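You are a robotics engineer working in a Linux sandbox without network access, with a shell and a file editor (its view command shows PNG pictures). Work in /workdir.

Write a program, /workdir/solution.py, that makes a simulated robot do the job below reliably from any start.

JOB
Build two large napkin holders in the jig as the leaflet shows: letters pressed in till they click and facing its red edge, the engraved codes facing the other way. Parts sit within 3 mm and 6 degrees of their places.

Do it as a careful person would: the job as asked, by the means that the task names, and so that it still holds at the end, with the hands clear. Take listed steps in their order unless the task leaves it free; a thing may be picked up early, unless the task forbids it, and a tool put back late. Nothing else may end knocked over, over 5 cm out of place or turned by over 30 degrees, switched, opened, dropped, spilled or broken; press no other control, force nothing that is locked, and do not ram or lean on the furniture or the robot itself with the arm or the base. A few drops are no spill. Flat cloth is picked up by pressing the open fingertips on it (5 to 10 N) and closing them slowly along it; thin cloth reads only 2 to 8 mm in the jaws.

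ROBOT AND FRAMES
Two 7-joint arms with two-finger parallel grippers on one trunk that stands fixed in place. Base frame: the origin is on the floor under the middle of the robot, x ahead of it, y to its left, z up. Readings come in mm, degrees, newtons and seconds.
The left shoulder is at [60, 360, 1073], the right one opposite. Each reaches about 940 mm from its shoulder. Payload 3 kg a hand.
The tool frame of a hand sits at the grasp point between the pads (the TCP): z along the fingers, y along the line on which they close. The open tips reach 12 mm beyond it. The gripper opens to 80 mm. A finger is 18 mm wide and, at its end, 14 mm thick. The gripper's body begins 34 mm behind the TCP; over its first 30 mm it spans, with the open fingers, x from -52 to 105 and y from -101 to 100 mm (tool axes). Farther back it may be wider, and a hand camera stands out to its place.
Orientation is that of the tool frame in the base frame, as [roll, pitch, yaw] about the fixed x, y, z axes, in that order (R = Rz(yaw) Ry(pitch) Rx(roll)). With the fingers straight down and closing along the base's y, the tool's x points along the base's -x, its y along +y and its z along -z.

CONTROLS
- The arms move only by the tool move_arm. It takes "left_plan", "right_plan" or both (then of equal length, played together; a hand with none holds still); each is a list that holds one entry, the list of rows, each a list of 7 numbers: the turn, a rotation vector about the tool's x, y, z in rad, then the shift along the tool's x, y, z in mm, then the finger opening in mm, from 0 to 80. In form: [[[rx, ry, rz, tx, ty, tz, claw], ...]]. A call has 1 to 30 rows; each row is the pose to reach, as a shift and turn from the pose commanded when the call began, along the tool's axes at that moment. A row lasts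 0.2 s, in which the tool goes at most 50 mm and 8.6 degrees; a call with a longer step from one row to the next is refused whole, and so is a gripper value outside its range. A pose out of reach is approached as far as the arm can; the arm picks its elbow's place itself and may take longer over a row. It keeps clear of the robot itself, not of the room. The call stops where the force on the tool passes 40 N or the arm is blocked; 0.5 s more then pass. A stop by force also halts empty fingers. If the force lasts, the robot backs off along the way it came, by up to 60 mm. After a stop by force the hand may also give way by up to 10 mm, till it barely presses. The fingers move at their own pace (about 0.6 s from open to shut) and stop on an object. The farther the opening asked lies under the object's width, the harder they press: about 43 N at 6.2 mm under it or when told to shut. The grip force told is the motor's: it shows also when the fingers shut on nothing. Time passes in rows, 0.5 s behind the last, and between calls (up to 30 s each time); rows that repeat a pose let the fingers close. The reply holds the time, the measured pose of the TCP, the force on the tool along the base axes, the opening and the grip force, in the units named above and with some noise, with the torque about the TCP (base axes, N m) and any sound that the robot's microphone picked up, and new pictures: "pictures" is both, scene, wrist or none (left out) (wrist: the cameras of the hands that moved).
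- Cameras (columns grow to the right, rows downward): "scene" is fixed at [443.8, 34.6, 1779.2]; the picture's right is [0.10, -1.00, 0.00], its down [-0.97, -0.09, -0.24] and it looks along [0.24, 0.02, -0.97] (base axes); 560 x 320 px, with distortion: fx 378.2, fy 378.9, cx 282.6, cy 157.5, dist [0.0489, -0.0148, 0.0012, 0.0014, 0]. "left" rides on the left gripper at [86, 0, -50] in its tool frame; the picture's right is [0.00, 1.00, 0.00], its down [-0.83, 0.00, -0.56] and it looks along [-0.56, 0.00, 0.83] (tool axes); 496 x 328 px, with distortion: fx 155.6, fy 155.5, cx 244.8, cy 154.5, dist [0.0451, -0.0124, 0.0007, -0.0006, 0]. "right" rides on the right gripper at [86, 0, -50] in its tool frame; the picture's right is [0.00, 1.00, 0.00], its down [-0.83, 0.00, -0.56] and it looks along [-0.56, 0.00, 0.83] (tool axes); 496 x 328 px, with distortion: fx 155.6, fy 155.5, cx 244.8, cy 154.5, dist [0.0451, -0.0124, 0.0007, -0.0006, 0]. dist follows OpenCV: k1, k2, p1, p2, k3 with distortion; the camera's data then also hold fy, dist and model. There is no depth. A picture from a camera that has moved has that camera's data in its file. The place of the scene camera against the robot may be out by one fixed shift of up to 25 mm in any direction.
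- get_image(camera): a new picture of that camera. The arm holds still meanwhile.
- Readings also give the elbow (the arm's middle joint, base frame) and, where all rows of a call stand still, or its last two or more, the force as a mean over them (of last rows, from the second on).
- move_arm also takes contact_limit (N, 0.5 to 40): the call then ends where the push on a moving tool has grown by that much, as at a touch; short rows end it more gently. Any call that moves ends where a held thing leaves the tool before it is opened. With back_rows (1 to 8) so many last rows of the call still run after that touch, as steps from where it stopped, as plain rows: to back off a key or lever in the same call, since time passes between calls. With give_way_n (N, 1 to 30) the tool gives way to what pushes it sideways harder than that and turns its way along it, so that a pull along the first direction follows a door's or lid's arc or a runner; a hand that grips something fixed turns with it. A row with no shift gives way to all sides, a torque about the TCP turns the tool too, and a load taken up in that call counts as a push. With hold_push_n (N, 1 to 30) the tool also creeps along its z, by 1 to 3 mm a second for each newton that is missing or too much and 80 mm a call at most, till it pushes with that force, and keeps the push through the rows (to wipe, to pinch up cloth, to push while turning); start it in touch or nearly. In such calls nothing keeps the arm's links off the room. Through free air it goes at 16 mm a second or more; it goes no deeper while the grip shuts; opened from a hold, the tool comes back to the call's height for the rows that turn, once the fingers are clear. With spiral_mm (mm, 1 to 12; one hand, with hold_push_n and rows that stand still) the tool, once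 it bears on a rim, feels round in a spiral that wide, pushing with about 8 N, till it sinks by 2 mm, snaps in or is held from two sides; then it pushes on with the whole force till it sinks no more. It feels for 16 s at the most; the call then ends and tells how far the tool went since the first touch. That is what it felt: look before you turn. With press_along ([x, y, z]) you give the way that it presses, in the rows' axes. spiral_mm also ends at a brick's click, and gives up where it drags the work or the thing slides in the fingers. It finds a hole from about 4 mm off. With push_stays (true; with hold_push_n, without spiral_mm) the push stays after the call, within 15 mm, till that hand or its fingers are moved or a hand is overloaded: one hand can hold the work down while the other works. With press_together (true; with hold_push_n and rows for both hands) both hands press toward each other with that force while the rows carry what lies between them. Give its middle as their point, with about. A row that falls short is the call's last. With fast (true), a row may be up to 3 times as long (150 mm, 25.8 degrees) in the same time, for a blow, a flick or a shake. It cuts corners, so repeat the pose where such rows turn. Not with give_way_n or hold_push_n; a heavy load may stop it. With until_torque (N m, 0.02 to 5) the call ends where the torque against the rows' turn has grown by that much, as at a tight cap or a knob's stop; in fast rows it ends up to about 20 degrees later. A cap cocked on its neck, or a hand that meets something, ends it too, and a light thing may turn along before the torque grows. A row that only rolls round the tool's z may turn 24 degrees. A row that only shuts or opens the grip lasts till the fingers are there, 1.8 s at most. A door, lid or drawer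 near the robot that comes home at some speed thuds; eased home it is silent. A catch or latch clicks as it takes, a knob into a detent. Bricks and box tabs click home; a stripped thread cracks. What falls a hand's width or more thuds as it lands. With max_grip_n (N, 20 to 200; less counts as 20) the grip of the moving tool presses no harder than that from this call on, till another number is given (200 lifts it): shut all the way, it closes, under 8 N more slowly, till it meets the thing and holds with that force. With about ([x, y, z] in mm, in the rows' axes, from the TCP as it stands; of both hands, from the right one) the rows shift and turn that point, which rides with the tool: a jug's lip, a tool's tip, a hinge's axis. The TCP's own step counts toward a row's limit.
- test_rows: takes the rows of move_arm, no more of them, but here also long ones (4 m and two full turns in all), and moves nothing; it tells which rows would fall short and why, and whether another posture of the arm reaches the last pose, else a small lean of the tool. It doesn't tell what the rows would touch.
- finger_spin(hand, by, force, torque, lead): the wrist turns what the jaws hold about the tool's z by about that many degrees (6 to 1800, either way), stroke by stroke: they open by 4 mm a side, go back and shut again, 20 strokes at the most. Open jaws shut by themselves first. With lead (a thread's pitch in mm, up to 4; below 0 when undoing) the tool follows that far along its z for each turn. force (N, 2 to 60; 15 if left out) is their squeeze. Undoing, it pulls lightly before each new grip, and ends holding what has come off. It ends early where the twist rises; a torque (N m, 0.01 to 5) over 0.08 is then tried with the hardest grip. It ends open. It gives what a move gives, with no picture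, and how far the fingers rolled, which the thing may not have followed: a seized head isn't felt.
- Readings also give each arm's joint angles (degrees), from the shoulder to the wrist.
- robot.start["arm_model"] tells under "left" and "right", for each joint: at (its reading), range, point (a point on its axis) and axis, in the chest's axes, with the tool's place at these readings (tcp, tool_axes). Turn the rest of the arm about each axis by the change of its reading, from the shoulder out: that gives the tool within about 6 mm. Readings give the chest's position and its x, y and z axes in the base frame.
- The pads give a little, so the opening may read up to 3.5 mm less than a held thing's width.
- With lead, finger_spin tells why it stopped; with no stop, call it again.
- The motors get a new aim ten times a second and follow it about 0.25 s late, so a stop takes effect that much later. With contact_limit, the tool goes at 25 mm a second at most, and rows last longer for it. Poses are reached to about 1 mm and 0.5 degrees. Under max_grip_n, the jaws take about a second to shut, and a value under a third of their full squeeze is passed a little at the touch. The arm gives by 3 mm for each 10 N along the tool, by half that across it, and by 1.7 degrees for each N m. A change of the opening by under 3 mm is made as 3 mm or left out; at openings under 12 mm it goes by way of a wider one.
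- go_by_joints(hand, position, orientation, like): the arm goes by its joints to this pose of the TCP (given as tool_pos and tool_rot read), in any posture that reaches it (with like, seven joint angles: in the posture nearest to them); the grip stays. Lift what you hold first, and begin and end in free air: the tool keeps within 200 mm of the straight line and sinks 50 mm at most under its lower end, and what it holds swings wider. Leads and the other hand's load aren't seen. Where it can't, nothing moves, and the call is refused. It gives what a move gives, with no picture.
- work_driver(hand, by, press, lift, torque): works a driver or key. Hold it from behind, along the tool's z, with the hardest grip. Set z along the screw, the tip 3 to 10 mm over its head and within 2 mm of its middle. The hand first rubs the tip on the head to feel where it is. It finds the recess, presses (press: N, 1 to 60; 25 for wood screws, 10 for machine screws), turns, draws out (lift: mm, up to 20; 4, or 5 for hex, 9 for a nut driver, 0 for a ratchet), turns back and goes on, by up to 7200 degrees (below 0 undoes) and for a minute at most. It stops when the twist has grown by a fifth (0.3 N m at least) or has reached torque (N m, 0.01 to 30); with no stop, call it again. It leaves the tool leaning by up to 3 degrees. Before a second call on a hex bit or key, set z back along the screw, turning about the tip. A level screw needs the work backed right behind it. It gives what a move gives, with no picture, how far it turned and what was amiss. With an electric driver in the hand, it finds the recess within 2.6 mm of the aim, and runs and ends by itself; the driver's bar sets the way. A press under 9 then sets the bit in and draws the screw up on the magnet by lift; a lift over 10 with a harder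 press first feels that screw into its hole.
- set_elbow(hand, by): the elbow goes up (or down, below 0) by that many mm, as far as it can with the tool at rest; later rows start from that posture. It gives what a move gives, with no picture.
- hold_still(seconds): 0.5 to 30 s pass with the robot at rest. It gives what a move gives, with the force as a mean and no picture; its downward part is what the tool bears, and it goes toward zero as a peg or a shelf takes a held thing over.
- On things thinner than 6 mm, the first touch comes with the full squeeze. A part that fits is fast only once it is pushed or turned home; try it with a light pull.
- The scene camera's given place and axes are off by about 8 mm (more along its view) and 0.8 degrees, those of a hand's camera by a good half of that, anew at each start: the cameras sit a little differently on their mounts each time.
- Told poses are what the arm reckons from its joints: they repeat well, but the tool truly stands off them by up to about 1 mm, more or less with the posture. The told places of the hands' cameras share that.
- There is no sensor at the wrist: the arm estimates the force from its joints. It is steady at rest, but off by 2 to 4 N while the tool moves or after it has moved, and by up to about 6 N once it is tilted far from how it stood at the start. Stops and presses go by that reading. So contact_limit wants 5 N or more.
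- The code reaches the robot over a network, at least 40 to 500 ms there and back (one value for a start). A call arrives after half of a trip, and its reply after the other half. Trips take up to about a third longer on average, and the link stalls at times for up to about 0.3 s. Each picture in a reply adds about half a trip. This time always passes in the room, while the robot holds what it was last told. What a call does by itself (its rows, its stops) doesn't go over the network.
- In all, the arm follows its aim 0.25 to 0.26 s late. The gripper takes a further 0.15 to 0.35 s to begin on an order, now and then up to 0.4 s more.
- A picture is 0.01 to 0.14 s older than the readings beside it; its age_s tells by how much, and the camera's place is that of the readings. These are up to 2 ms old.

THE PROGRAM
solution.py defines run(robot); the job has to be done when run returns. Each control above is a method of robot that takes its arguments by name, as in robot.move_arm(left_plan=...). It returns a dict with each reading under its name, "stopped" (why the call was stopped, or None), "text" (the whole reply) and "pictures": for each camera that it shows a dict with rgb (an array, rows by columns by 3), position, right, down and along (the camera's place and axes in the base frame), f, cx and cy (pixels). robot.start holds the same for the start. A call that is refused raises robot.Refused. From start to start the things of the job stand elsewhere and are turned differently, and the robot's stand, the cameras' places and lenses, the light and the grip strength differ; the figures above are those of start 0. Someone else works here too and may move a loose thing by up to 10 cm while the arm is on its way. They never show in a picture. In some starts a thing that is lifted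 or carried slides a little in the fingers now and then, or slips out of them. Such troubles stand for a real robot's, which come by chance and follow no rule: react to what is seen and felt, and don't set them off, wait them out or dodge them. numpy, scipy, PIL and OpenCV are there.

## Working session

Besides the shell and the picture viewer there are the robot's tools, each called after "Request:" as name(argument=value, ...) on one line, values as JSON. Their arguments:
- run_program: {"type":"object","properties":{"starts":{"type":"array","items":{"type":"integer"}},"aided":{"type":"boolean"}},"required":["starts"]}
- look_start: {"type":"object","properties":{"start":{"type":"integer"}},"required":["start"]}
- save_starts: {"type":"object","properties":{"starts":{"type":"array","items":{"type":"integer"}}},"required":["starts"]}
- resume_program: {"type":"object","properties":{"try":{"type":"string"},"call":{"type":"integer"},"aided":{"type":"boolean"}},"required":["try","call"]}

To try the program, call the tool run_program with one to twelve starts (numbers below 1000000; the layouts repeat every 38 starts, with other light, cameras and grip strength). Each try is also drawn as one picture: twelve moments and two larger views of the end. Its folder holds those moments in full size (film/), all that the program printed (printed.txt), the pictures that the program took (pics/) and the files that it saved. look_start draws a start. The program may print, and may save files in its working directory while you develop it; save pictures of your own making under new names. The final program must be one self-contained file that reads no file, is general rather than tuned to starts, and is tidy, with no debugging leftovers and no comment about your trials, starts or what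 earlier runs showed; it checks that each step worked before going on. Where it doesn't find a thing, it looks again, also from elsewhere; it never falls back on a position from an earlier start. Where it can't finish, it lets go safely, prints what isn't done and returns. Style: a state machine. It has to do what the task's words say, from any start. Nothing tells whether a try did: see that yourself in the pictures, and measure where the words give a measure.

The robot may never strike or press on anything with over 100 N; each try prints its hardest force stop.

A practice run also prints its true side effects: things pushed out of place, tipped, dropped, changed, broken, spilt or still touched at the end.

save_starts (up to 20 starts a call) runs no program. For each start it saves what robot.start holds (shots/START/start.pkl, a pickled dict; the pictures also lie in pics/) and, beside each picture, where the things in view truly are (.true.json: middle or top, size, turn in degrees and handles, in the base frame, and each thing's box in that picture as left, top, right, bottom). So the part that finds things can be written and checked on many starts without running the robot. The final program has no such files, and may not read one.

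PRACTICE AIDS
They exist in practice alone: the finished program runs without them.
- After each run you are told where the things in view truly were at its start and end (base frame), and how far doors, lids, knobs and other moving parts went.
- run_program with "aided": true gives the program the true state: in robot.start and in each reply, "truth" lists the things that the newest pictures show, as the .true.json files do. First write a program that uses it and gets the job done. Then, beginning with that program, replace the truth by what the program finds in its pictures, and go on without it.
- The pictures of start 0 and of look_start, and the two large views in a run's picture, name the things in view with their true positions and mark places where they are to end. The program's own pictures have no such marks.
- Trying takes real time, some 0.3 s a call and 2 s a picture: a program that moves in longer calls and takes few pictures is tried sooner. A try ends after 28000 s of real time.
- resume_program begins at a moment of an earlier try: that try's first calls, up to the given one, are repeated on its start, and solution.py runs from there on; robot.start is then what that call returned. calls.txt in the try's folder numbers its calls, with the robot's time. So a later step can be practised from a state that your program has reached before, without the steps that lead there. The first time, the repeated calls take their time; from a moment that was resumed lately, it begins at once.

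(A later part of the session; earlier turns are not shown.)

Request:
run_program(starts=[36,17], aided=true)

```text
start 36: the program crashed; ended at 15 s after 6 calls; force stops 0; side effects: none; picture: runs/034_start36/film.png
truly, at the start (base frame, mm): large slotted foot middle [505.0, 270.0, 758.0], turned -90.0 degrees; large engraved plate middle [595.0, 270.0, 804.0], turned -90.0 degrees; large drilled plate middle [728.0, 270.0, 797.0], turned -90.0 degrees; large slotted foot middle [505.0, -360.0, 758.0], turned -90.0 degrees; large engraved plate middle [595.0, -360.0, 804.0], turned -90.0 degrees; large drilled plate middle [728.0, -360.0, 797.0], turned -90.0 degrees; large letter k middle [576.0, 96.0, 755.0], turned -90.0 degrees; large letter n middle [576.0, 24.0, 755.0], turned -90.0 degrees; large digit eight middle [508.0, 60.0, 755.0], turned -90.0 degrees; large digit five middle [508.0, 112.0, 755.0], turned -90.0 degrees; large digit eight middle [508.0, 8.0, 755.0], turned -90.0 degrees; large letter k middle [576.0, -186.0, 755.0], turned -90.0 degrees; large letter n middle [576.0, -114.0, 755.0], turned -90.0 degrees; large digit eight middle [508.0, -98.0, 755.0], turned -90.0 degrees; large digit five middle [508.0, -202.0, 755.0], turned -90.0 degrees; large digit eight middle [508.0, -150.0, 755.0], turned -90.0 degrees
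truly, at the end (base frame, mm): large slotted foot middle [505.0, 270.0, 758.0], turned -90.0 degrees; large engraved plate middle [595.0, 270.0, 804.0], turned -90.0 degrees; large drilled plate middle [728.0, 270.0, 797.0], turned -90.0 degrees; large slotted foot middle [505.0, -360.0, 758.0], turned -90.0 degrees; large engraved plate middle [595.0, -360.0, 804.0], turned -90.0 degrees; large drilled plate middle [728.0, -360.0, 797.0], turned -90.0 degrees; large letter k middle [576.0, 96.0, 755.0], turned -90.0 degrees; large letter n middle [576.0, 24.0, 755.0], turned -90.0 degrees; large digit eight middle [508.0, 60.0, 755.0], turned -90.0 degrees; large digit five middle [508.0, 112.0, 755.0], turned -90.0 degrees; large digit eight middle [508.0, 8.0, 755.0], turned -90.0 degrees; large letter k middle [576.0, -186.0, 755.0], turned -90.0 degrees; large letter n middle [576.0, -114.0, 755.0], turned -90.0 degrees; large digit eight middle [508.0, -98.0, 755.0], turned -90.0 degrees; large digit five middle [508.0, -202.0, 755.0], turned -90.0 degrees; large digit eight middle [508.0, -150.0, 755.0], turned -90.0 degrees
Traceback (most recent call last):
  File "solution.py", line 1062, in run
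    try: main(Counting(robot)); print('ALL DONE')
         ~~~~^^^^^^^^^^^^^^^^^
  File "solution.py", line 1071, in main
    jig=survey(L)
  File "solution.py", line 621, in survey
    view = arm.look()
  File "solution.py", line 1040, in look
    v=_look(self); reply=self.robot.last
  File "solution.py", line 572, in look
    self.read(reply)
    ~~~~~~~~~^^^^^^^
  File "solution.py", line 443, in read
    self.pose = shift(*reply[f'{self.side}_tool_pos']) @ turn('xyz', reply[f'{self.side}_tool_rot'])
                       ~~~~~^^^^^^^^^^^^^^^^^^^^^^^^^
KeyError: 'left_tool_pos'

start 17: the program crashed; ended at 13 s after 6 calls; force stops 0; side effects: none; picture: runs/034_start17/film.png
truly, at the start (base frame, mm): large slotted foot middle [655.0, 370.0, 758.0], turned -90.0 degrees; large engraved plate middle [745.0, 370.0, 804.0], turned -90.0 degrees; large drilled plate middle [878.0, 370.0, 797.0], turned -90.0 degrees; large slotted foot middle [655.0, -260.0, 758.0], turned -90.0 degrees; large engraved plate middle [745.0, -260.0, 804.0], turned -90.0 degrees; large drilled plate middle [878.0, -260.0, 797.0], turned -90.0 degrees; large letter k middle [726.0, 196.0, 755.0], turned -90.0 degrees; large letter n middle [726.0, 124.0, 755.0], turned -90.0 degrees; large digit eight middle [658.0, 160.0, 755.0], turned -90.0 degrees; large digit five middle [658.0, 212.0, 755.0], turned -90.0 degrees; large digit eight middle [658.0, 108.0, 755.0], turned -90.0 degrees; large letter k middle [726.0, -86.0, 755.0], turned -90.0 degrees; large letter n middle [726.0, -14.0, 755.0], turned -90.0 degrees; large digit eight middle [658.0, 2.0, 755.0], turned -90.0 degrees; large digit five middle [658.0, -102.0, 755.0], turned -90.0 degrees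; large digit eight middle [658.0, -50.0, 755.0], turned -90.0 degrees
truly, at the end (base frame, mm): large slotted foot middle [655.0, 370.0, 758.0], turned -90.0 degrees; large engraved plate middle [745.0, 370.0, 804.0], turned -90.0 degrees; large drilled plate middle [878.0, 370.0, 797.0], turned -90.0 degrees; large slotted foot middle [655.0, -260.0, 758.0], turned -90.0 degrees; large engraved plate middle [745.0, -260.0, 804.0], turned -90.0 degrees; large drilled plate middle [878.0, -260.0, 797.0], turned -90.0 degrees; large letter k middle [726.0, 196.0, 755.0], turned -90.0 degrees; large letter n middle [726.0, 124.0, 755.0], turned -90.0 degrees; large digit eight middle [658.0, 160.0, 755.0], turned -90.0 degrees; large digit five middle [658.0, 212.0, 755.0], turned -90.0 degrees; large digit eight middle [658.0, 108.0, 755.0], turned -90.0 degrees; large letter k middle [726.0, -86.0, 755.0], turned -90.0 degrees; large letter n middle [726.0, -14.0, 755.0], turned -90.0 degrees; large digit eight middle [658.0, 2.0, 755.0], turned -90.0 degrees; large digit five middle [658.0, -102.0, 755.0], turned -90.0 degrees; large digit eight middle [658.0, -50.0, 755.0], turned -90.0 degrees
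Traceback (most recent call last):
  File "solution.py", line 1062, in run
    try: main(Counting(robot)); print('ALL DONE')
         ~~~~^^^^^^^^^^^^^^^^^
  File "solution.py", line 1071, in main
    jig=survey(L)
  File "solution.py", line 621, in survey
    view = arm.look()
  File "solution.py", line 1040, in look
    v=_look(self); reply=self.robot.last
  File "solution.py", line 572, in look
    self.read(reply)
    ~~~~~~~~~^^^^^^^
  File "solution.py", line 443, in read
    self.pose = shift(*reply[f'{self.side}_tool_pos']) @ turn('xyz', reply[f'{self.side}_tool_rot'])
                       ~~~~~^^^^^^^^^^^^^^^^^^^^^^^^^
KeyError: 'left_tool_pos'
```

```bash
cd /workdir && ls && cat src/3_arm.py && cat dev/dbg.py && cat dev/all.py && cat dev/mk.sh dev/rs.py
```

```text
__pycache__
dev
pics
runs
shots
solution.py
src
start0
v


# ---------------------------------------------------------------- the arms

class Failed(Exception):
    """A step did not work."""


AHEAD = turn('z', -90)          # a frame in which v points away from the robot
TRAVEL_HEIGHT = 905.0
LONGEST_STRETCH = 715.0
WRIST_DOWN = (0, 0, 10, 120, 0, 60, -165)       # postures for fingers that point down and ahead
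WRIST_AHEAD = (20, 0, 0, 135, -135, 35, -25)
WOBBLE = [shift(*(2.0 * (1 - k / 17) * np.array([np.cos(2.1 * k), np.sin(2.1 * k), (-1) ** k]))) for k in range(18)]


def by_corner(pose, side):
    """The tool's pose that puts a corner of the fingertips, toward the camera (1) or away from it (-1), at `pose`."""
    return pose @ shift(-9 * side, 0, -12)


def line(start, end, step=45.0, angle=8.0):
    """Evenly spaced poses after `start`, up to `end`."""
    distance, degrees = gap(start, end)
    count = max(1, int(np.ceil(max(distance / step, degrees / angle))))
    vector = to_vector(inv(start) @ end)
    return [start @ from_vector(vector * k / count) for k in range(1, count + 1)]


class Arm:
    """One arm. `aim` is the pose last commanded and `pose` the one last measured."""

    def __init__(self, robot, side):
        self.robot, self.side = robot, side
        self.sign = 1 if side == 'left' else -1
        self.shoulder = np.add(robot.start['chest position'], robot.start['arm_model'][side]['point'][0])
        self.mount = np.eye(4)
        self.claw, self.clicks, self.wrist_ahead = 80.0, 0, False
        self.read(robot.start)
        self.aim = self.pose

    def read(self, reply):
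        self.pose = shift(*reply[f'{self.side}_tool_pos']) @ turn('xyz', reply[f'{self.side}_tool_rot'])
        self.force = np.array(reply[f'{self.side}_ft_force'])
        self.opening = reply[f'{self.side}_gripper_width']
        self.joints = np.array(reply[f'{self.side}_joint angles'])
        self.stopped = reply['stopped']
        self.clicks += 'snap' in reply['text']

    def hand(self, yaw=0.0, tilt=0.0, lean=0.0):
        """An orientation in a frame with w up. At zero the fingers point down and close along u,
        with the camera toward v. Yaw turns the camera outward, lean tips the fingers inward and
        tilt tips them toward v."""
        return turn('zyx', (self.sign * yaw, -self.sign * lean, tilt)) @ turn('xz', (180, 90))

    def pinch(self, u, v, depth, tilt):
        """The tool's pose on a face: closing along u, its lowest edge at (u, v) and that deep."""
        return by_corner(shift(u, v, -depth) @ self.hand(0, tilt), 1 if tilt < 0 else -1)

    def attitude(self, pose):
        """How far the fingers are swung from straight down, as a rotation vector, and the yaw."""
        axis = np.cross((0, 0, -1), pose[:3, 2])
        swing = axis / (np.linalg.norm(axis) + 1e-12) * np.degrees(np.arccos(np.clip(-pose[2, 2], -1, 1)))
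        yaw = self.sign * heading(inv(from_vector(np.r_[swing, 0, 0, 0])) @ pose)
        return np.r_[swing, (yaw + 55) % 360 - 55]

    def stretch(self, pose):
        """The distance from the shoulder to the wrist at this pose."""
        to_wrist = apply(inv(pose), self.shoulder) + (0, 0, 207)
        return np.hypot(to_wrist[2], np.hypot(*to_wrist[:2]) - 88)

    def least_tilt(self, pose_at, start=0.0, limit=LONGEST_STRETCH - 10):
        """The smallest tilt from `start` on at which the arm reaches `pose_at(tilt)`."""
        for tilt in np.arange(start, 70, 0.5):
            if self.stretch(pose_at(tilt)) <= limit:
                return tilt
        raise Failed(f'the {self.side} arm cannot reach that far')

    def play(self, poses, claw=None, **options):
        """Goes through the poses. False if something stopped the arm on the way."""
        self.claw = self.claw if claw is None else claw
        for k in range(0, len(poses), 20):
            part = poses[k:k + 20]
            vectors = [to_vector(inv(self.aim) @ pose) for pose in part]
            rows = [[float(x) for x in (*np.radians(v[:3]), *v[3:], self.claw)] for v in vectors]
            self.read(self.robot.move_arm(**{f'{self.side}_plan': [rows]}, **options))
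            if self.stopped:
                self.aim = self.pose
                return False
            self.aim = part[-1]
        return True

    def move(self, *targets, step=45.0, angle=8.0):
        """Goes through free air, and checks that it got there."""
        poses = [p for a, b in zip((self.aim,) + targets, targets) for p in line(a, b, step, angle)]
        arrived = self.play(poses + poses[-1:])
        distance, degrees = gap(self.aim, self.pose)
        if distance > 4 or degrees > 2:
            self.aim, arrived = self.pose, False
        if not arrived:
            raise Failed(f'the {self.side} arm did not get to its pose ({self.stopped or "out of reach"})')

    def sweep(self, target):
        """Goes straight to the target and turns the way round that the wrist allows."""
        a, b = (np.r_[self.attitude(pose), pose[:3, 3]] for pose in (self.aim, target))
        count = int(max(np.linalg.norm((b - a)[:3]) + abs(b[3] - a[3]), np.linalg.norm((b - a)[4:]) / 5.5) / 8) + 1
        steps = [a + (b - a) * k / count for k in range(1, count)]
        self.move(*[from_vector(np.r_[x[:3], x[4:]]) @ AHEAD @ self.hand(x[3]) for x in steps], target)

    def travel(self, target, height=TRAVEL_HEIGHT):
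        """Goes up, across and down."""
        if self.aim[2, 3] < height - 1:
            self.move(at_height(self.aim, height))
        self.sweep(at_height(target, max(height, target[2, 3])))
        if target[2, 3] < height:
            self.move(target)

    def turn_wrist(self, ahead):
        """Changes between the two postures of the wrist, high up on the arm's own side."""
        if ahead == self.wrist_ahead:
            return
        down = shift(560, self.sign * 270, 1030) @ AHEAD @ self.hand(0)
        level = shift(600, self.sign * 230, 1030) @ AHEAD @ self.hand(0, 70)
        start, end, posture = (down, level, WRIST_AHEAD) if ahead else (level, down, WRIST_DOWN)
        self.travel(start)
        angles = Rotation.from_matrix(end[:3, :3]).as_euler('xyz', degrees=True)
        self.read(self.robot.go_by_joints(hand=self.side, position=end[:3, 3].tolist(), orientation=angles.tolist(), like=list(posture)))
        self.aim, self.wrist_ahead = self.pose if self.stopped else end, abs(self.joints[4]) > 90
        if self.stopped:
            raise Failed(f'the {self.side} arm was stopped ({self.stopped})')

    def park(self):
        self.turn_wrist(False)
        self.travel(shift(430, self.sign * 370, 1000) @ AHEAD @ self.hand(45))

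    def feel(self, target, limit=6.0, step=2.0):
        """Goes toward the target till it touches. True if it did."""
        return not self.play(line(self.aim, target, step, 2.0), contact_limit=limit)

    def settle(self, target, tolerance=0.35):
        """Comes to rest at the target in fading wobbles, which free the joints of their friction.
        Gives the shift of the aim that makes up for the arm's sag."""
        sag = np.zeros(3)
        for k in range(7):
            offset = shift(*-sag)
            self.move(*[offset @ target @ wobble for wobble in WOBBLE])
            error = self.pose[:3, 3] - target[:3, 3]
            if (np.abs(error) < tolerance).all():
                break
            sag += error / (k + 1)
        return offset

    def grip(self, opening, force=200):
        """Opens or shuts the fingers and gives the opening that they came to."""
        self.play([self.aim] * 3, opening, max_grip_n=force)
        return self.opening

    def expect(self, width, what):
        """Checks that the fingers hold something of that width."""
        if not width - 3.5 < self.opening < width + 2:
            raise Failed(f'the {self.side} hand does not hold the {what}')

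    def over(self, place, distance=130.0, yaw=0.0, tilt=20.0, lean=0.0):
        """A pose from which the camera sees the place beside the fingers."""
        def pose_at(t):
            return place @ self.hand(yaw, t, lean) @ shift(0.33 * distance - 86, 0, 50 - 0.95 * distance)

        return pose_at(self.least_tilt(pose_at, tilt, LONGEST_STRETCH - 20))

    def look(self):
        reply = self.robot.get_image(camera=self.side)
        self.read(reply)
        return View(reply['pictures'][self.side], self.mount, self.pose, self.opening)


# ---- debug
import pickle, base64
np.set_printoptions(precision=2,suppress=True,linewidth=200)
def desc(p): return np.r_[p[:3,3],Rotation.from_matrix(p[:3,:3]).as_euler('xyz',degrees=True)]
def extra(text):
    return ' | '.join(l for l in text.split('\n') if l.strip() and not any(l.startswith(k) for k in ('time_s','left_','right_','chest','left joints','right joints')))
LOG=[]; CHECK={}; CALLS=[0]; OUT=[]
def note(*a): OUT.append(f'[{CALLS[0]},{len(LOG)-1}] '+' '.join('%.2f'%x if isinstance(x,float) else str(x) for x in a))
class Counting:
    def __init__(s,r): s.r=r; s.start=r.start; s.Refused=r.Refused
    def __getattr__(s,n):
        def call(**k):
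            reply=getattr(s.r,n)(**k); CALLS[0]+=1; s.last=reply
            t=extra(reply['text'])
            if n!='get_image' and t and 'changed by as much' not in t and t!='heard: snap': note('  !',n,t[:200])
            return reply
        return call
_look=Arm.look
def look(self):
    v=_look(self); reply=self.robot.last
    LOG.append(dict(side=self.side,cam=dict(reply['pictures'][self.side]),pose=self.pose,w=self.opening,mount=self.mount,truth=reply.get('truth'),call=CALLS[0],q=self.joints))
    v.idx=len(LOG)-1; v.truth=reply.get('truth') or []
    return v
Arm.look=look
def truths(a,names=('digit','letter')): return [(t['name'][-5:],t['centre'],t['yaw'],t['tilt']) for t in a.look().truth if any(n in t['name'] for n in names) and t['centre'][2]>765]
_move=Arm.move
def move(self,*t,**k):
    try: return _move(self,*t,**k)
    except Failed:
        note('MOVE FAILED target',desc(t[-1]),'at',desc(self.pose),'q',self.joints); raise
Arm.move=move
def checkpoint(name,kits):
    CHECK[name]=(CALLS[0],[dict(kit={n:v for n,v in vars(k).items() if n not in('arm','helper','other','pressed')},pressed=[c.name for c in k.pressed],arm={n:getattr(k.arm,n) for n in ('mount','aim','claw','wrist_ahead')}) for k in kits])
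    note('==',name)
def restore(robot):
    arms=L,R=Arm(robot,'left'),Arm(robot,'right'); CALLS[0],S=pickle.loads(base64.b64decode(STATE))
    kits=[Kit(a,b,np.eye(4)) for a,b in ((L,R),(R,L))]; kits[0].other,kits[1].other=kits[1],kits[0]
    for k,s in zip(kits,S):
        vars(k).update(s['kit']); vars(k.arm).update(s['arm']); k.pressed=[c for c in CHARACTERS if c.name in s['pressed']]
    return kits
def run(robot):
    try: main(Counting(robot)); print('ALL DONE')
    except Failed as e: note('FAILED',e); print(*[o[:200] for o in OUT[-3:]],sep='\n')
    finally:
        pickle.dump(LOG,open('log.pkl','wb')); pickle.dump(CHECK,open('check.pkl','wb')); open('notes.txt','w').write('\n'.join(OUT)+'\n')
def main(robot):
    if 'STATE' in globals(): kits=restore(robot)
    else:
        arms=L,R=Arm(robot,'left'),Arm(robot,'right')
        for a in arms: a.park(); a.grip(80)
        jig=survey(L)
        kits=Kit(L,R,jig),Kit(R,L,jig); kits[0].other,kits[1].other=kits[1],kits[0]
    S=[]
    for i,k in enumerate(kits): S+=[(f'cal{i}',k.calibrate),(f'pocket{i}',k.measure_pocket),(f'foot{i}',k.lay_foot)]
    for i,k in enumerate(kits): S+=[(f'drilled{i}',k.stand_drilled)]
    for i,k in enumerate(kits): S+=[(f'ready{i}',k.ready_helper)]+[(f'{c.name[0]}{i}',lambda k=k,c=c: k.press_character(c)) for c in CHARACTERS]+[(f'dismiss{i}',lambda k=k:(k.arm.park(),k.dismiss_helper()))]
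    for i,k in enumerate(kits): S+=[(f'engraved{i}',k.stand_engraved)]
    names=[n for n,_ in S]
    for n,f in S[names.index(globals().get('FROM','cal0')):]:
        checkpoint(n,kits)
        if n==globals().get('TO'): break
        f()
#!/bin/bash
# mk.sh N file : solution.py from src/1..N + debug + file
cd /workdir; cat src/[1-$1]_*.py dev/dbg.py "${@:2}" > solution.py; python3 -m py_compile solution.py && echo ok
import sys,glob,pickle,base64
d=glob.glob(f'/workdir/runs/{sys.argv[1]}*')[0]; C=pickle.load(open(d+'/check.pkl','rb'))[sys.argv[2]]
open('/workdir/dev/s.py','w').write(f'STATE={base64.b64encode(pickle.dumps(C))!r}\nFROM={sys.argv[2]!r}\nTO={(sys.argv[3:] or [None])[0]!r}\n'); print(d.split('/')[-1],C[0])
```

```bash
cd /workdir && cat src/4_job.py
```

```text
# ---------------------------------------------------------------- the job

UPRIGHT = turn('x', 90)         # a plate that stands with its face toward the red edge
TRAY_TOP = 12.3                 # the faces of the characters on their rails, in the jig's frame


@dataclass(frozen=True)
class Character:
    """`tray` is its place as (outward, v) in the jig's frame, `seat` its place on the plate and
    `holes` numbers its two holes. `pinch` is the grip for Arm.pinch and `width` its width.

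    A character that goes in beside another is pinched just under its face, as there is no room
    for a finger between them. It is hung in its holes, top first by `pitch`, and then pressed
    home with the shut fingertips, whose (v, tilt) is `press`."""
    name: str
    shape: Shape
    tray: tuple
    seat: tuple
    holes: tuple
    pinch: tuple
    width: float
    pitch: float = 0.5
    press: tuple = None


CHARACTERS = (
    Character('left 8', DIGIT_8, (105, -197.5), (-23.12, -20.84), (4, 5), (0, 9, 5.0, -28), 19.3),
    Character('right 8', DIGIT_8, (53, -197.5), (21.9, -20.84), (8, 9), (0, 9, 5.0, -28), 19.3),
    Character('K', LETTER_K, (141, -129.5), (-20.32, 24.74), (0, 1), (-3.95, -6.4, 4.5, 9), 26.7),
    Character('N', LETTER_N, (69, -129.5), (19.27, 24.47), (2, 3), (0, -23, 1.25, 1), 38.6, 1.2, (-2, 5)),
    Character('5', DIGIT_5, (157, -197.5), (-0.73, -20.9), (6, 7), (-0.5, 12.8, 1.2, -20), 19.0, 0.0, (1, -30)),
)

CALIBRATION_VIEWS = [(105, 200, 0, 20), (150, 110, 0, 20), (55, 110, 0, 20), (105, 120, 0, -5), (105, 130, 0, 45),
                     (105, 120, 45, 10), (105, 120, 90, 0, -15), (105, 120, 90, 0, 15), (105, 120, 135, 0),
                     (135, 110, 180, -10), (75, 110, 180, -10)]
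SEARCH = [(0, 0), (0, 1), (0, -1), (1, 0), (-1, 0), (1, 1), (-1, -1), (1, -1), (-1, 1), (0, 2), (0, -2), (2, 0), (-2, 0)]


def above_foot(points, _):
    return points[:, 1] > SHOULDER + 4


def survey(arm):
    arm.travel(shift(560, 60 * arm.sign, 1000) @ AHEAD @ arm.hand(0, 25))
    view = arm.look()
    pose = view.search(RED_EDGE, shift(730, 0, 748) @ AHEAD, 200, (-6, -3, 0, 3, 6), 0.5)[0][1]
    return Fit(RED_EDGE, [view], pose, FLAT).pose @ shift(0, 46.4)


class Kit:
    """The parts and the pocket on one side, with the arm on that side and the other as its helper."""

    def __init__(self, arm, helper, jig):
        self.arm, self.helper, self.jig = arm, helper, jig
        self.out = -arm.sign
        self.pocket = self.place(POCKET_U, 0, 0)
        self.other = self.foot = self.plate = self.backstop = None
        self.pressed = []

    def place(self, outward, v, w):
        return self.jig @ shift(self.out * outward, v, w)

    def slot(self, v):
        """The pose of a plate in the foot's slots at v, taking the face toward the red edge."""
        return levelled(self.foot) @ shift(0, v - THICKNESS / 2, -SHOULDER) @ UPRIGHT

    # ------------------------------------------------------------ measuring

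    def calibrate(self):
        arm = self.arm
        letters = {c.shape: self.place(*c.tray, TRAY_TOP) for c in CHARACTERS[2:4]}
        sightings = []
        for outward, distance, *angles in CALIBRATION_VIEWS:
            arm.travel(arm.over(self.place(outward, -129.5, TRAY_TOP), distance, *angles), 0 if sightings else TRAVEL_HEIGHT)
            view = arm.look()
            for shape, place in letters.items():
                fit = Fit(shape, [view], view.search(shape, place, 20)[0][1], (0.7, 0.7, 10, 10, 10, 5))
                if fit.share > 0.6:
                    sightings.append((shape, view, fit))
        arm.mount, scatter = calibrate(sightings)
        note('mount', to_vector(arm.mount), scatter, len(sightings))

    def measure_pocket(self):
        arm = self.arm
        views = []
        for distance, *angles in ((150, 0, 30), (130, 90, 10, -10)):
            arm.travel(arm.over(self.pocket @ shift(0, -10), distance, *angles), 860)
            views.append(arm.look())
        top = views[0].search(FENCES, raised(self.pocket, FENCE_HEIGHT), 15, (-2, 0, 2))[0][1]
        fit = Fit(FENCES, views, top, LYING[:5] + (3,))
        self.pocket = raised(levelled(fit.pose), -FENCE_HEIGHT)
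        self.jig = self.pocket @ shift(-self.out * POCKET_U)
        note('pocket', desc(self.pocket), fit.share)

    def find(self, shape, place, distance=150.0, height=TRAVEL_HEIGHT, spread=LYING, **angles):
        arm = self.arm
        arm.travel(arm.over(place, distance, **angles), height)
        view = arm.look()
        score, pose = view.search(shape, place, 25, (-10, -5, 0, 5, 10))[0]
        fit = Fit(shape, [view], pose, spread)
        note('find', desc(inv(place) @ fit.pose), score, fit.share, fit.holes)
        if fit.share < 0.45:
            raise Failed('not found')
        return fit.pose

    # ------------------------------------------------------------ the foot

    def lay_foot(self):
        arm = self.arm
        foot = levelled(self.find(FOOT, self.place(315, -200.5, 14.6), 170, yaw=180, tilt=0))
        arm.grip(0)
        start, end = (by_corner(foot @ shift(0, v, -6) @ arm.hand(180, 10), 1) for v in (34, 22))
        arm.travel(start, 0)
        arm.move(end, step=3)
        arm.move(raised(start, 25))
        arm.grip(80)
        foot = levelled(self.find(FOOT, foot @ shift(0, -8), 170, 0, yaw=180, tilt=0))
        arm.travel(by_corner(foot @ shift(self.out * 10, -7, -6) @ arm.hand(90, 3, 20), 1))
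        arm.grip(0)
        arm.expect(FOOT_WIDTH, 'foot')
        held = inv(arm.pose) @ foot @ shift(0, -7)
        arm.move(shift(-15, 0, 30) @ arm.aim)
        held = self.foot_in_hand(held)

        def pose_at(tilt, v=0.0, w=0.0):
            return self.pocket @ shift(0, v - FOOT_WIDTH / 2, w) @ turn('x', tilt) @ shift(0, FOOT_WIDTH / 2, FOOT_THICKNESS) @ inv(held)

        tilt = arm.least_tilt(lambda t: pose_at(t, 2), 1)
        behind = 2.5 if tilt > 7 else 0.0
        arm.travel(pose_at(tilt, behind, 25))
        held = self.foot_in_hand(held)
        offset = arm.settle(pose_at(tilt, behind, 10), 0.5)
        arm.feel(offset @ pose_at(tilt, behind, -4))
        note('down', tilt, desc(inv(self.pocket) @ arm.pose @ inv(pose_at(tilt)) @ self.pocket))
        arm.move(raised(arm.pose, 0.7))
        if behind:
            arm.feel(shift(-7) @ arm.aim, 5, 1)
            note('fence', desc(inv(self.pocket) @ arm.pose @ inv(pose_at(tilt)) @ self.pocket))
        arm.grip(64)
        arm.move(raised(arm.aim, 30))
        arm.grip(80)
        self.foot = self.find(FOOT, raised(self.pocket, FOOT_THICKNESS), 140, 0, FREE, tilt=25)
        arm.park()

    def foot_in_hand(self, held):
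        arm = self.arm
        fit = Fit(FOOT, [arm.look()], arm.pose @ held, FREE, 10)
        note('held', desc(inv(arm.pose @ held) @ fit.pose), fit.share)
        arm.expect(FOOT_WIDTH, 'foot')
        return inv(arm.pose) @ fit.pose

    # ------------------------------------------------------------ the plates

    def stand_drilled(self):
        """The helper lifts the drilled plate on its side by a tab and hands it to this kit's arm."""
        arm, giver, other = self.arm, self.helper, self.other
        plate = levelled(other.find(DRILLED, other.place(315, 22.5, 51.3), 140, tilt=25))

        def pose_at(tilt):
            return by_corner(plate @ shift(other.out * SLOT_U, SHOULDER - 1.5, -9) @ giver.hand(0, tilt), 1)

        giver.grip(40)
        giver.travel(pose_at(giver.least_tilt(pose_at)), 880)
        giver.grip(0)
        giver.expect(27, 'drilled plate')
        held = inv(giver.pose) @ plate
        giver.move(raised(giver.aim, 20))
        held = self.drilled_in_hand(giver, giver, held)
        giver.turn_wrist(True)
        giver.travel(shift(600, 0, 940) @ AHEAD @ UPRIGHT @ inv(held), 920)
        held = self.drilled_in_hand(giver, giver, held)
        plate = giver.pose @ held
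        grasp = plate @ shift(self.out * 48, PLATE_TOP - 12, -THICKNESS / 2) @ inv(UPRIGHT) @ arm.hand(90, 0, 35)
        arm.grip(30)
        arm.travel(grasp @ shift(0, 0, -50))
        arm.move(grasp)
        arm.grip(0)
        arm.expect(THICKNESS, 'drilled plate')
        giver.grip(40)
        giver.move(giver.aim @ shift(0, 0, -70))
        held = self.drilled_in_hand(arm, giver, inv(arm.pose) @ plate)
        giver.travel(shift(480, giver.sign * 250, 980) @ AHEAD @ giver.hand(0, 70))
        arm.travel(raised(self.slot(-SLOT_V), 22) @ inv(held), 1010)
        view = self.watch()
        plate, foot = fit_drilled(view, arm.pose @ held), Fit(FOOT, [view], self.foot, LYING, 6)
        note('plate', desc(inv(arm.pose @ held) @ plate.pose), plate.share, plate.holes, 'foot', desc(inv(self.foot) @ foot.pose), foot.share)
        error = to_vector(inv(arm.pose @ held) @ self.foot @ inv(foot.pose) @ plate.pose)
        self.insert(held @ from_vector(error * (0, 0, 1, 1, 1, 0)), -SLOT_V)
        view = giver.look()
        plate, foot = fit_drilled(view, self.slot(-SLOT_V)), Fit(FOOT, [view], self.foot, LYING, 6)
        note('standing', desc(inv(foot.pose) @ plate.pose), plate.share, plate.holes, foot.share)
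        self.plate = self.slot(-SLOT_V)
        giver.move(shift(-60) @ giver.aim)
        giver.park()
        arm.park()

    def drilled_in_hand(self, holder, viewer, held):
        fit = fit_drilled(viewer.look(), holder.pose @ held)
        note('held', desc(inv(holder.pose @ held) @ fit.pose), fit.share, fit.holes)
        return inv(holder.pose) @ fit.pose

    def watch(self):
        """The helper's view of the foot from the front."""
        helper = self.helper
        helper.turn_wrist(True)
        pose = helper.over(self.foot @ shift(-self.out * 20, -25, 37), 200, 0, 60, 15)
        helper.travel(shift(-50) @ pose)
        helper.move(pose)
        return helper.look()

    def insert(self, held, v):
        """Feels the held plate's tabs into the slots at v and lets go of it."""
        arm = self.arm

        def pose_at(tilt, height=0.0, across=0.0, behind=0.0):
            tabs = shift(0, TAB_END, -THICKNESS / 2)
            return self.slot(v) @ shift(across, height, -behind) @ tabs @ turn('x', tilt) @ inv(tabs) @ inv(held)

        def lower(across, behind):
            offset = arm.settle(pose_at(tilt, 13, across, behind))
            arm.feel(offset @ pose_at(tilt, -3, across, behind), 6, 1)
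            return (arm.pose @ inv(pose_at(tilt)))[2, 3]

        tilt = arm.least_tilt(pose_at, 0, LONGEST_STRETCH - 3)
        arm.move(pose_at(tilt, 16, 0, -np.sign(v) * 6))
        top = lower(0, -np.sign(v) * 6)
        for across, behind in 0.8 * np.array(SEARCH):
            arm.move(raised(arm.aim, 13 - top))
            height = lower(across, behind)
            note('insert', tilt, across, behind, top, height, arm.force)
            if height < top - 2:
                break
        else:
            raise Failed('the tabs did not find their slots')
        arm.move(raised(arm.aim, 0.2))
        arm.grip(14)
        if tilt:
            upright = pose_at(0, height, across, behind)
            arm.move(upright @ turn('x', 0) if False else shift(*upright[:3, 3]) @ self.tilted(upright), step=3)
        arm.move(arm.aim @ shift(0, 0, -50))

    def tilted(self, pose):
        """The orientation nearest to that of the pose in which the arm reaches its place."""
        def pose_at(tilt):
            return shift(*pose[:3, 3]) @ turn('y', -tilt) @ shift(*-pose[:3, 3]) @ pose

        return shift(*-pose[:3, 3]) @ pose_at(self.arm.least_tilt(pose_at, 0, LONGEST_STRETCH - 3))

    def stand_engraved(self):
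        """Takes the engraved plate from its rack, turns its code away and sets it in the rear slots."""
        arm = self.arm
        plate = self.place(315, -110.5 - THICKNESS / 2, 56) @ UPRIGHT
        views = []
        for outward, tilt in ((25, 40), (-25, 30)):
            arm.travel(arm.over(plate @ inv(UPRIGHT) @ shift(self.out * outward, 0, 10), 180, 0, tilt), 0 if views else TRAVEL_HEIGHT)
            views.append(arm.look())
        fit = Fit(ENGRAVED, views, plate, FREE, 10)
        note('engraved', desc(inv(plate) @ fit.pose), fit.share)
        plate = fit.pose @ shift(0, 0, -THICKNESS) @ turn('y', 180)
        in_hand = shift(self.out * 48, PLATE_TOP - 8, -THICKNESS / 2) @ inv(UPRIGHT) @ arm.hand(90, 0, 35)
        arm.grip(30)
        arm.travel(plate @ in_hand @ shift(0, 0, -40), 930)
        arm.settle(plate @ in_hand, 0.5)
        arm.grip(0)
        arm.expect(THICKNESS, 'engraved plate')
        held = inv(in_hand)
        note('gripped', desc(inv(plate) @ arm.pose @ held))
        arm.move(raised(arm.aim, 30), step=10)
        arm.travel(shift(600, arm.sign * 260, 965) @ AHEAD @ UPRIGHT @ inv(held), 1010)

        def hover(tilt):
            return self.slot(SLOT_V) @ shift(0, TAB_END + 45) @ turn('x', tilt) @ shift(0, -TAB_END) @ inv(held)

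        arm.travel(hover(arm.least_tilt(hover, 0, LONGEST_STRETCH - 3)), 990)
        arm.look()
        view = self.watch()
        front = Fit(DRILLED, [view], self.plate, (1.5, 0.3, 1, 3, 3, 3), 6, above_foot, DRILLED.holes[:0])
        rear = Fit(ENGRAVED, [view], arm.pose @ held, (0.3, 0.3, 5, 5, 5, 1), 10, lambda points, _: points[:, 1] > -10)
        note('front', desc(inv(self.plate) @ front.pose), front.share, 'rear', desc(inv(arm.pose @ held) @ rear.pose), rear.share)
        self.foot = levelled(self.plate @ inv(UPRIGHT) @ shift(0, 0, SHOULDER)) if False else self.foot
        base = self.plate @ shift(0, SHOULDER, -THICKNESS / 2) @ inv(UPRIGHT)
        self.foot = levelled(base) @ shift(0, SLOT_V)
        error = to_vector(inv(arm.pose @ held) @ rear.pose) - to_vector(inv(self.plate) @ front.pose)
        self.insert(held @ from_vector(error * (0, 0, 1, 1, 1, 0)), SLOT_V)
        view = self.helper.look()
        front = Fit(DRILLED, [view], self.plate, (1.5, 0.3, 1, 3, 3, 3), 6, above_foot, DRILLED.holes[:0])
        rear = Fit(ENGRAVED, [view], self.slot(SLOT_V), (1.5, 0.3, 5, 5, 5, 1), 10, lambda points, _: points[:, 1] > 25)
        note('front', desc(inv(self.plate) @ front.pose), front.share, 'rear', desc(inv(self.slot(SLOT_V)) @ rear.pose), rear.share)
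        self.helper.move(shift(-60) @ self.helper.aim)
        self.helper.park()
        arm.park()
```

```bash
cd /workdir && cat src/5_chars.py
```

```text
    # ------------------------------------------------------------ the characters

    def backing(self, behind=0.0):
        """The helper's pose with its open fingers astride the plate's inner top corner, the rear one against the plate."""
        u = apply(inv(self.pocket), self.plate[:3, 3])[0]
        corner = self.pocket @ shift(u - self.out * 67, self.backstop + behind, FOOT_THICKNESS - SHOULDER + 46.5)
        return corner @ turn('xz', (42, -self.out * 67)) @ turn('xz', (180, 90)) @ shift(0, -self.arm.sign * 4.9, -12)

    def standby(self):
        return shift(0, self.out * 120, 90) @ self.backing()

    def ready_helper(self):
        helper = self.helper
        self.backstop = THICKNESS / 2 - SLOT_V - 1.0
        helper.grip(16)
        helper.travel(shift(*at_height(self.standby(), 980)[:3, 3]) @ AHEAD @ shift(0, -100) @ helper.hand(270), 960)
        helper.travel(self.standby(), 930)

    def dismiss_helper(self):
        helper = self.helper
        helper.travel(shift(*at_height(self.standby(), 980)[:3, 3]) @ AHEAD @ shift(0, -100) @ helper.hand(270), 960)
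        helper.park()

    def back_plate(self):
        near = self.backing(4)
        self.helper.move(shift(0, self.out * 25, 45) @ near, near @ shift(0, 0, -20))
        self.helper.move(near, self.backing(), step=2)

    def free_plate(self):
        near = self.backing(3)
        self.helper.move(near, near @ shift(0, 0, -20), shift(0, self.out * 25, 45) @ near, self.standby())

    def see_plate(self, reach=4.0):
        """The standing plate as the arm's camera shows it now."""
        holes = DRILLED.holes[[hole for c in CHARACTERS if c not in self.pressed for hole in c.holes]]
        spread = (1.5, 0.5, 0.15, 2, 0.4, 2) if self.pressed else (1.5, 0.7, 1, 2, 2, 2)
        fit = Fit(DRILLED, [self.arm.look()], self.plate, spread, reach, above_foot, holes)
        note('plate', to_vector(inv(self.pocket @ shift(0, -SLOT_V - THICKNESS / 2, FOOT_THICKNESS - SHOULDER) @ UPRIGHT) @ fit.pose), fit.holes, fit.share)
        return fit.pose

    def pick(self, character):
        """Takes the character from its rails and gives its pose in the hand."""
        arm, shape = self.arm, character.shape
        _, v, _, tilt = character.pinch
        pinch = arm.pinch(*character.pinch)
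        camera = apply(pinch, (86, 0, -50))
        place = self.place(*character.tray, TRAY_TOP)
        arm.grip(0)
        views = []
        for spot in ((0, 32, 62), (0, 75, 62)) if tilt < 0 else ((0, 0, 125), (0, 45, 110)):
            arm.travel(place @ shift(*(spot - camera)) @ pinch, 0 if views else 900)
            views.append(arm.look())
            if len(views) == 1:
                score, pose = views[0].search(shape, place, 12, (-6, 0, 6), 2.0)[0]
                place = Fit(shape, views, pose, FLAT).pose
        fit = Fit(shape, views, place, LYING[:5] + (2,))
        note(character.name, desc(inv(self.place(*character.tray, TRAY_TOP)) @ fit.pose), score, fit.share)
        if fit.share < 0.55:
            raise Failed('not found')
        place = levelled(fit.pose)
        touch = arm.pinch(0, 0 if tilt < 0 else max(v, -15), 0, tilt)
        arm.move(raised(place, 3) @ touch)
        arm.feel(raised(place, -5) @ touch, 5, 0.5)
        place = at_height(place, place[2, 3] + (inv(place) @ arm.pose @ inv(touch))[2, 3])
        arm.move(raised(place, 8) @ touch)
        arm.grip(character.width + (17 if character.shape is LETTER_K else 11))
        arm.move(raised(place, 8) @ pinch)
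        arm.settle(place @ pinch, (0.35, 0.35, 0.2))
        arm.grip(0, 20 if character.press else 200)
        error = to_vector(pinch @ inv(arm.pose) @ place)
        note('grip', error, arm.opening)
        arm.expect(character.width, character.name)
        held = inv(pinch) @ shift(0, *error[4:])
        arm.move(raised(arm.aim, 30), step=15)
        return held

    def press_character(self, character):
        arm = self.arm
        held = self.pick(character)
        arm.turn_wrist(True)

        def pose_at(w, u=0.0, v=0.0):
            pivot = shift(0, character.pinch[1])
            return self.plate @ shift(*character.seat) @ shift(u, v, w) @ pivot @ turn('x', -character.pitch) @ inv(pivot) @ inv(held)

        def depth(plate):
            return (inv(plate) @ arm.pose @ held)[2, 3]

        arm.travel(pose_at(80), 900)
        self.plate = self.see_plate(6)
        arm.move(pose_at(50))
        self.back_plate()
        if not self.pressed:
            self.plate = self.see_plate()
            self.backstop += 1.7 * np.clip(to_vector(inv(self.slot(-SLOT_V)) @ self.plate)[0], 0, 2)
            self.helper.move(self.backing(), step=1)
        for u, v in 0.8 * np.array(SEARCH[:9]):
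            arm.move(pose_at(35))
            view = arm.look()
            arm.expect(character.width, character.name)
            if character.pinch[3] > 0:
                fit = Fit(character.shape, [view], arm.pose @ held, FLAT)
                note('in hand', to_vector(inv(arm.pose @ held) @ fit.pose), fit.share, arm.opening)
            self.plate = self.see_plate()
            offset = arm.settle(pose_at(13, u, v), 0.3)
            rest = arm.force
            w = self.push(lambda w: offset @ pose_at(w, u, v), 11, 1.0, rest, 6)
            seen = depth(self.see_plate())
            note('entry', u, v, depth(self.plate), seen, arm.opening)
            if (depth(self.plate) + seen) / 2 < 7.5:
                break
        else:
            raise Failed(f'the {character.name} did not find its holes')
        clicks = arm.clicks
        if character.press:
            arm.grip(character.width + 9)
            arm.move(shift(-7) @ arm.aim, step=3)
            tips = self.plate @ shift(*character.seat) @ arm.pinch(0, character.press[0], 0, character.press[1])
            out = self.plate[:3, 2]
            arm.play(line(arm.aim, shift(*11 * out) @ tips, 10, 4), 0, max_grip_n=200)
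            arm.move(arm.aim, arm.aim)
            note('hung', truths(arm))
            self.push(lambda w: shift(*w * out) @ tips, 6, 1.5, arm.force, 30)
            arm.move(shift(*11 * out) @ tips, step=4)
        else:
            self.push(lambda w: offset @ pose_at(w, u, v), w - 1.5, 1.5, rest, 27)
            arm.play(line(arm.aim, offset @ pose_at(w + 1, u, v), 3))
            if arm.clicks == clicks:
                raise Failed(f'the {character.name} did not click')
            arm.grip(character.width + 8)
            arm.move(shift(-14) @ arm.aim, step=5)
        arm.move(pose_at(45))
        self.free_plate()
        if arm.clicks == clicks:
            raise Failed(f'the {character.name} did not click')
        self.pressed.append(character)
        arm.move(pose_at(70))
        arm.turn_wrist(False)

    def push(self, pose_at, start, step, rest, limit):
        """Goes toward the plate step by step, till a click or that force. Gives the last step's w."""
        arm = self.arm
        clicks, trace = arm.clicks, []
        for w in np.arange(start, -20, -step):
            moved = arm.play([pose_at(w)] * 3)
            trace.append('%.0f' % (rest - arm.force)[0])
            if not moved or arm.clicks > clicks or (rest - arm.force)[0] > limit:
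                break
        note('push', *trace, 'w', w, 'click' * (arm.clicks > clicks), arm.stopped or '')
        return w
```

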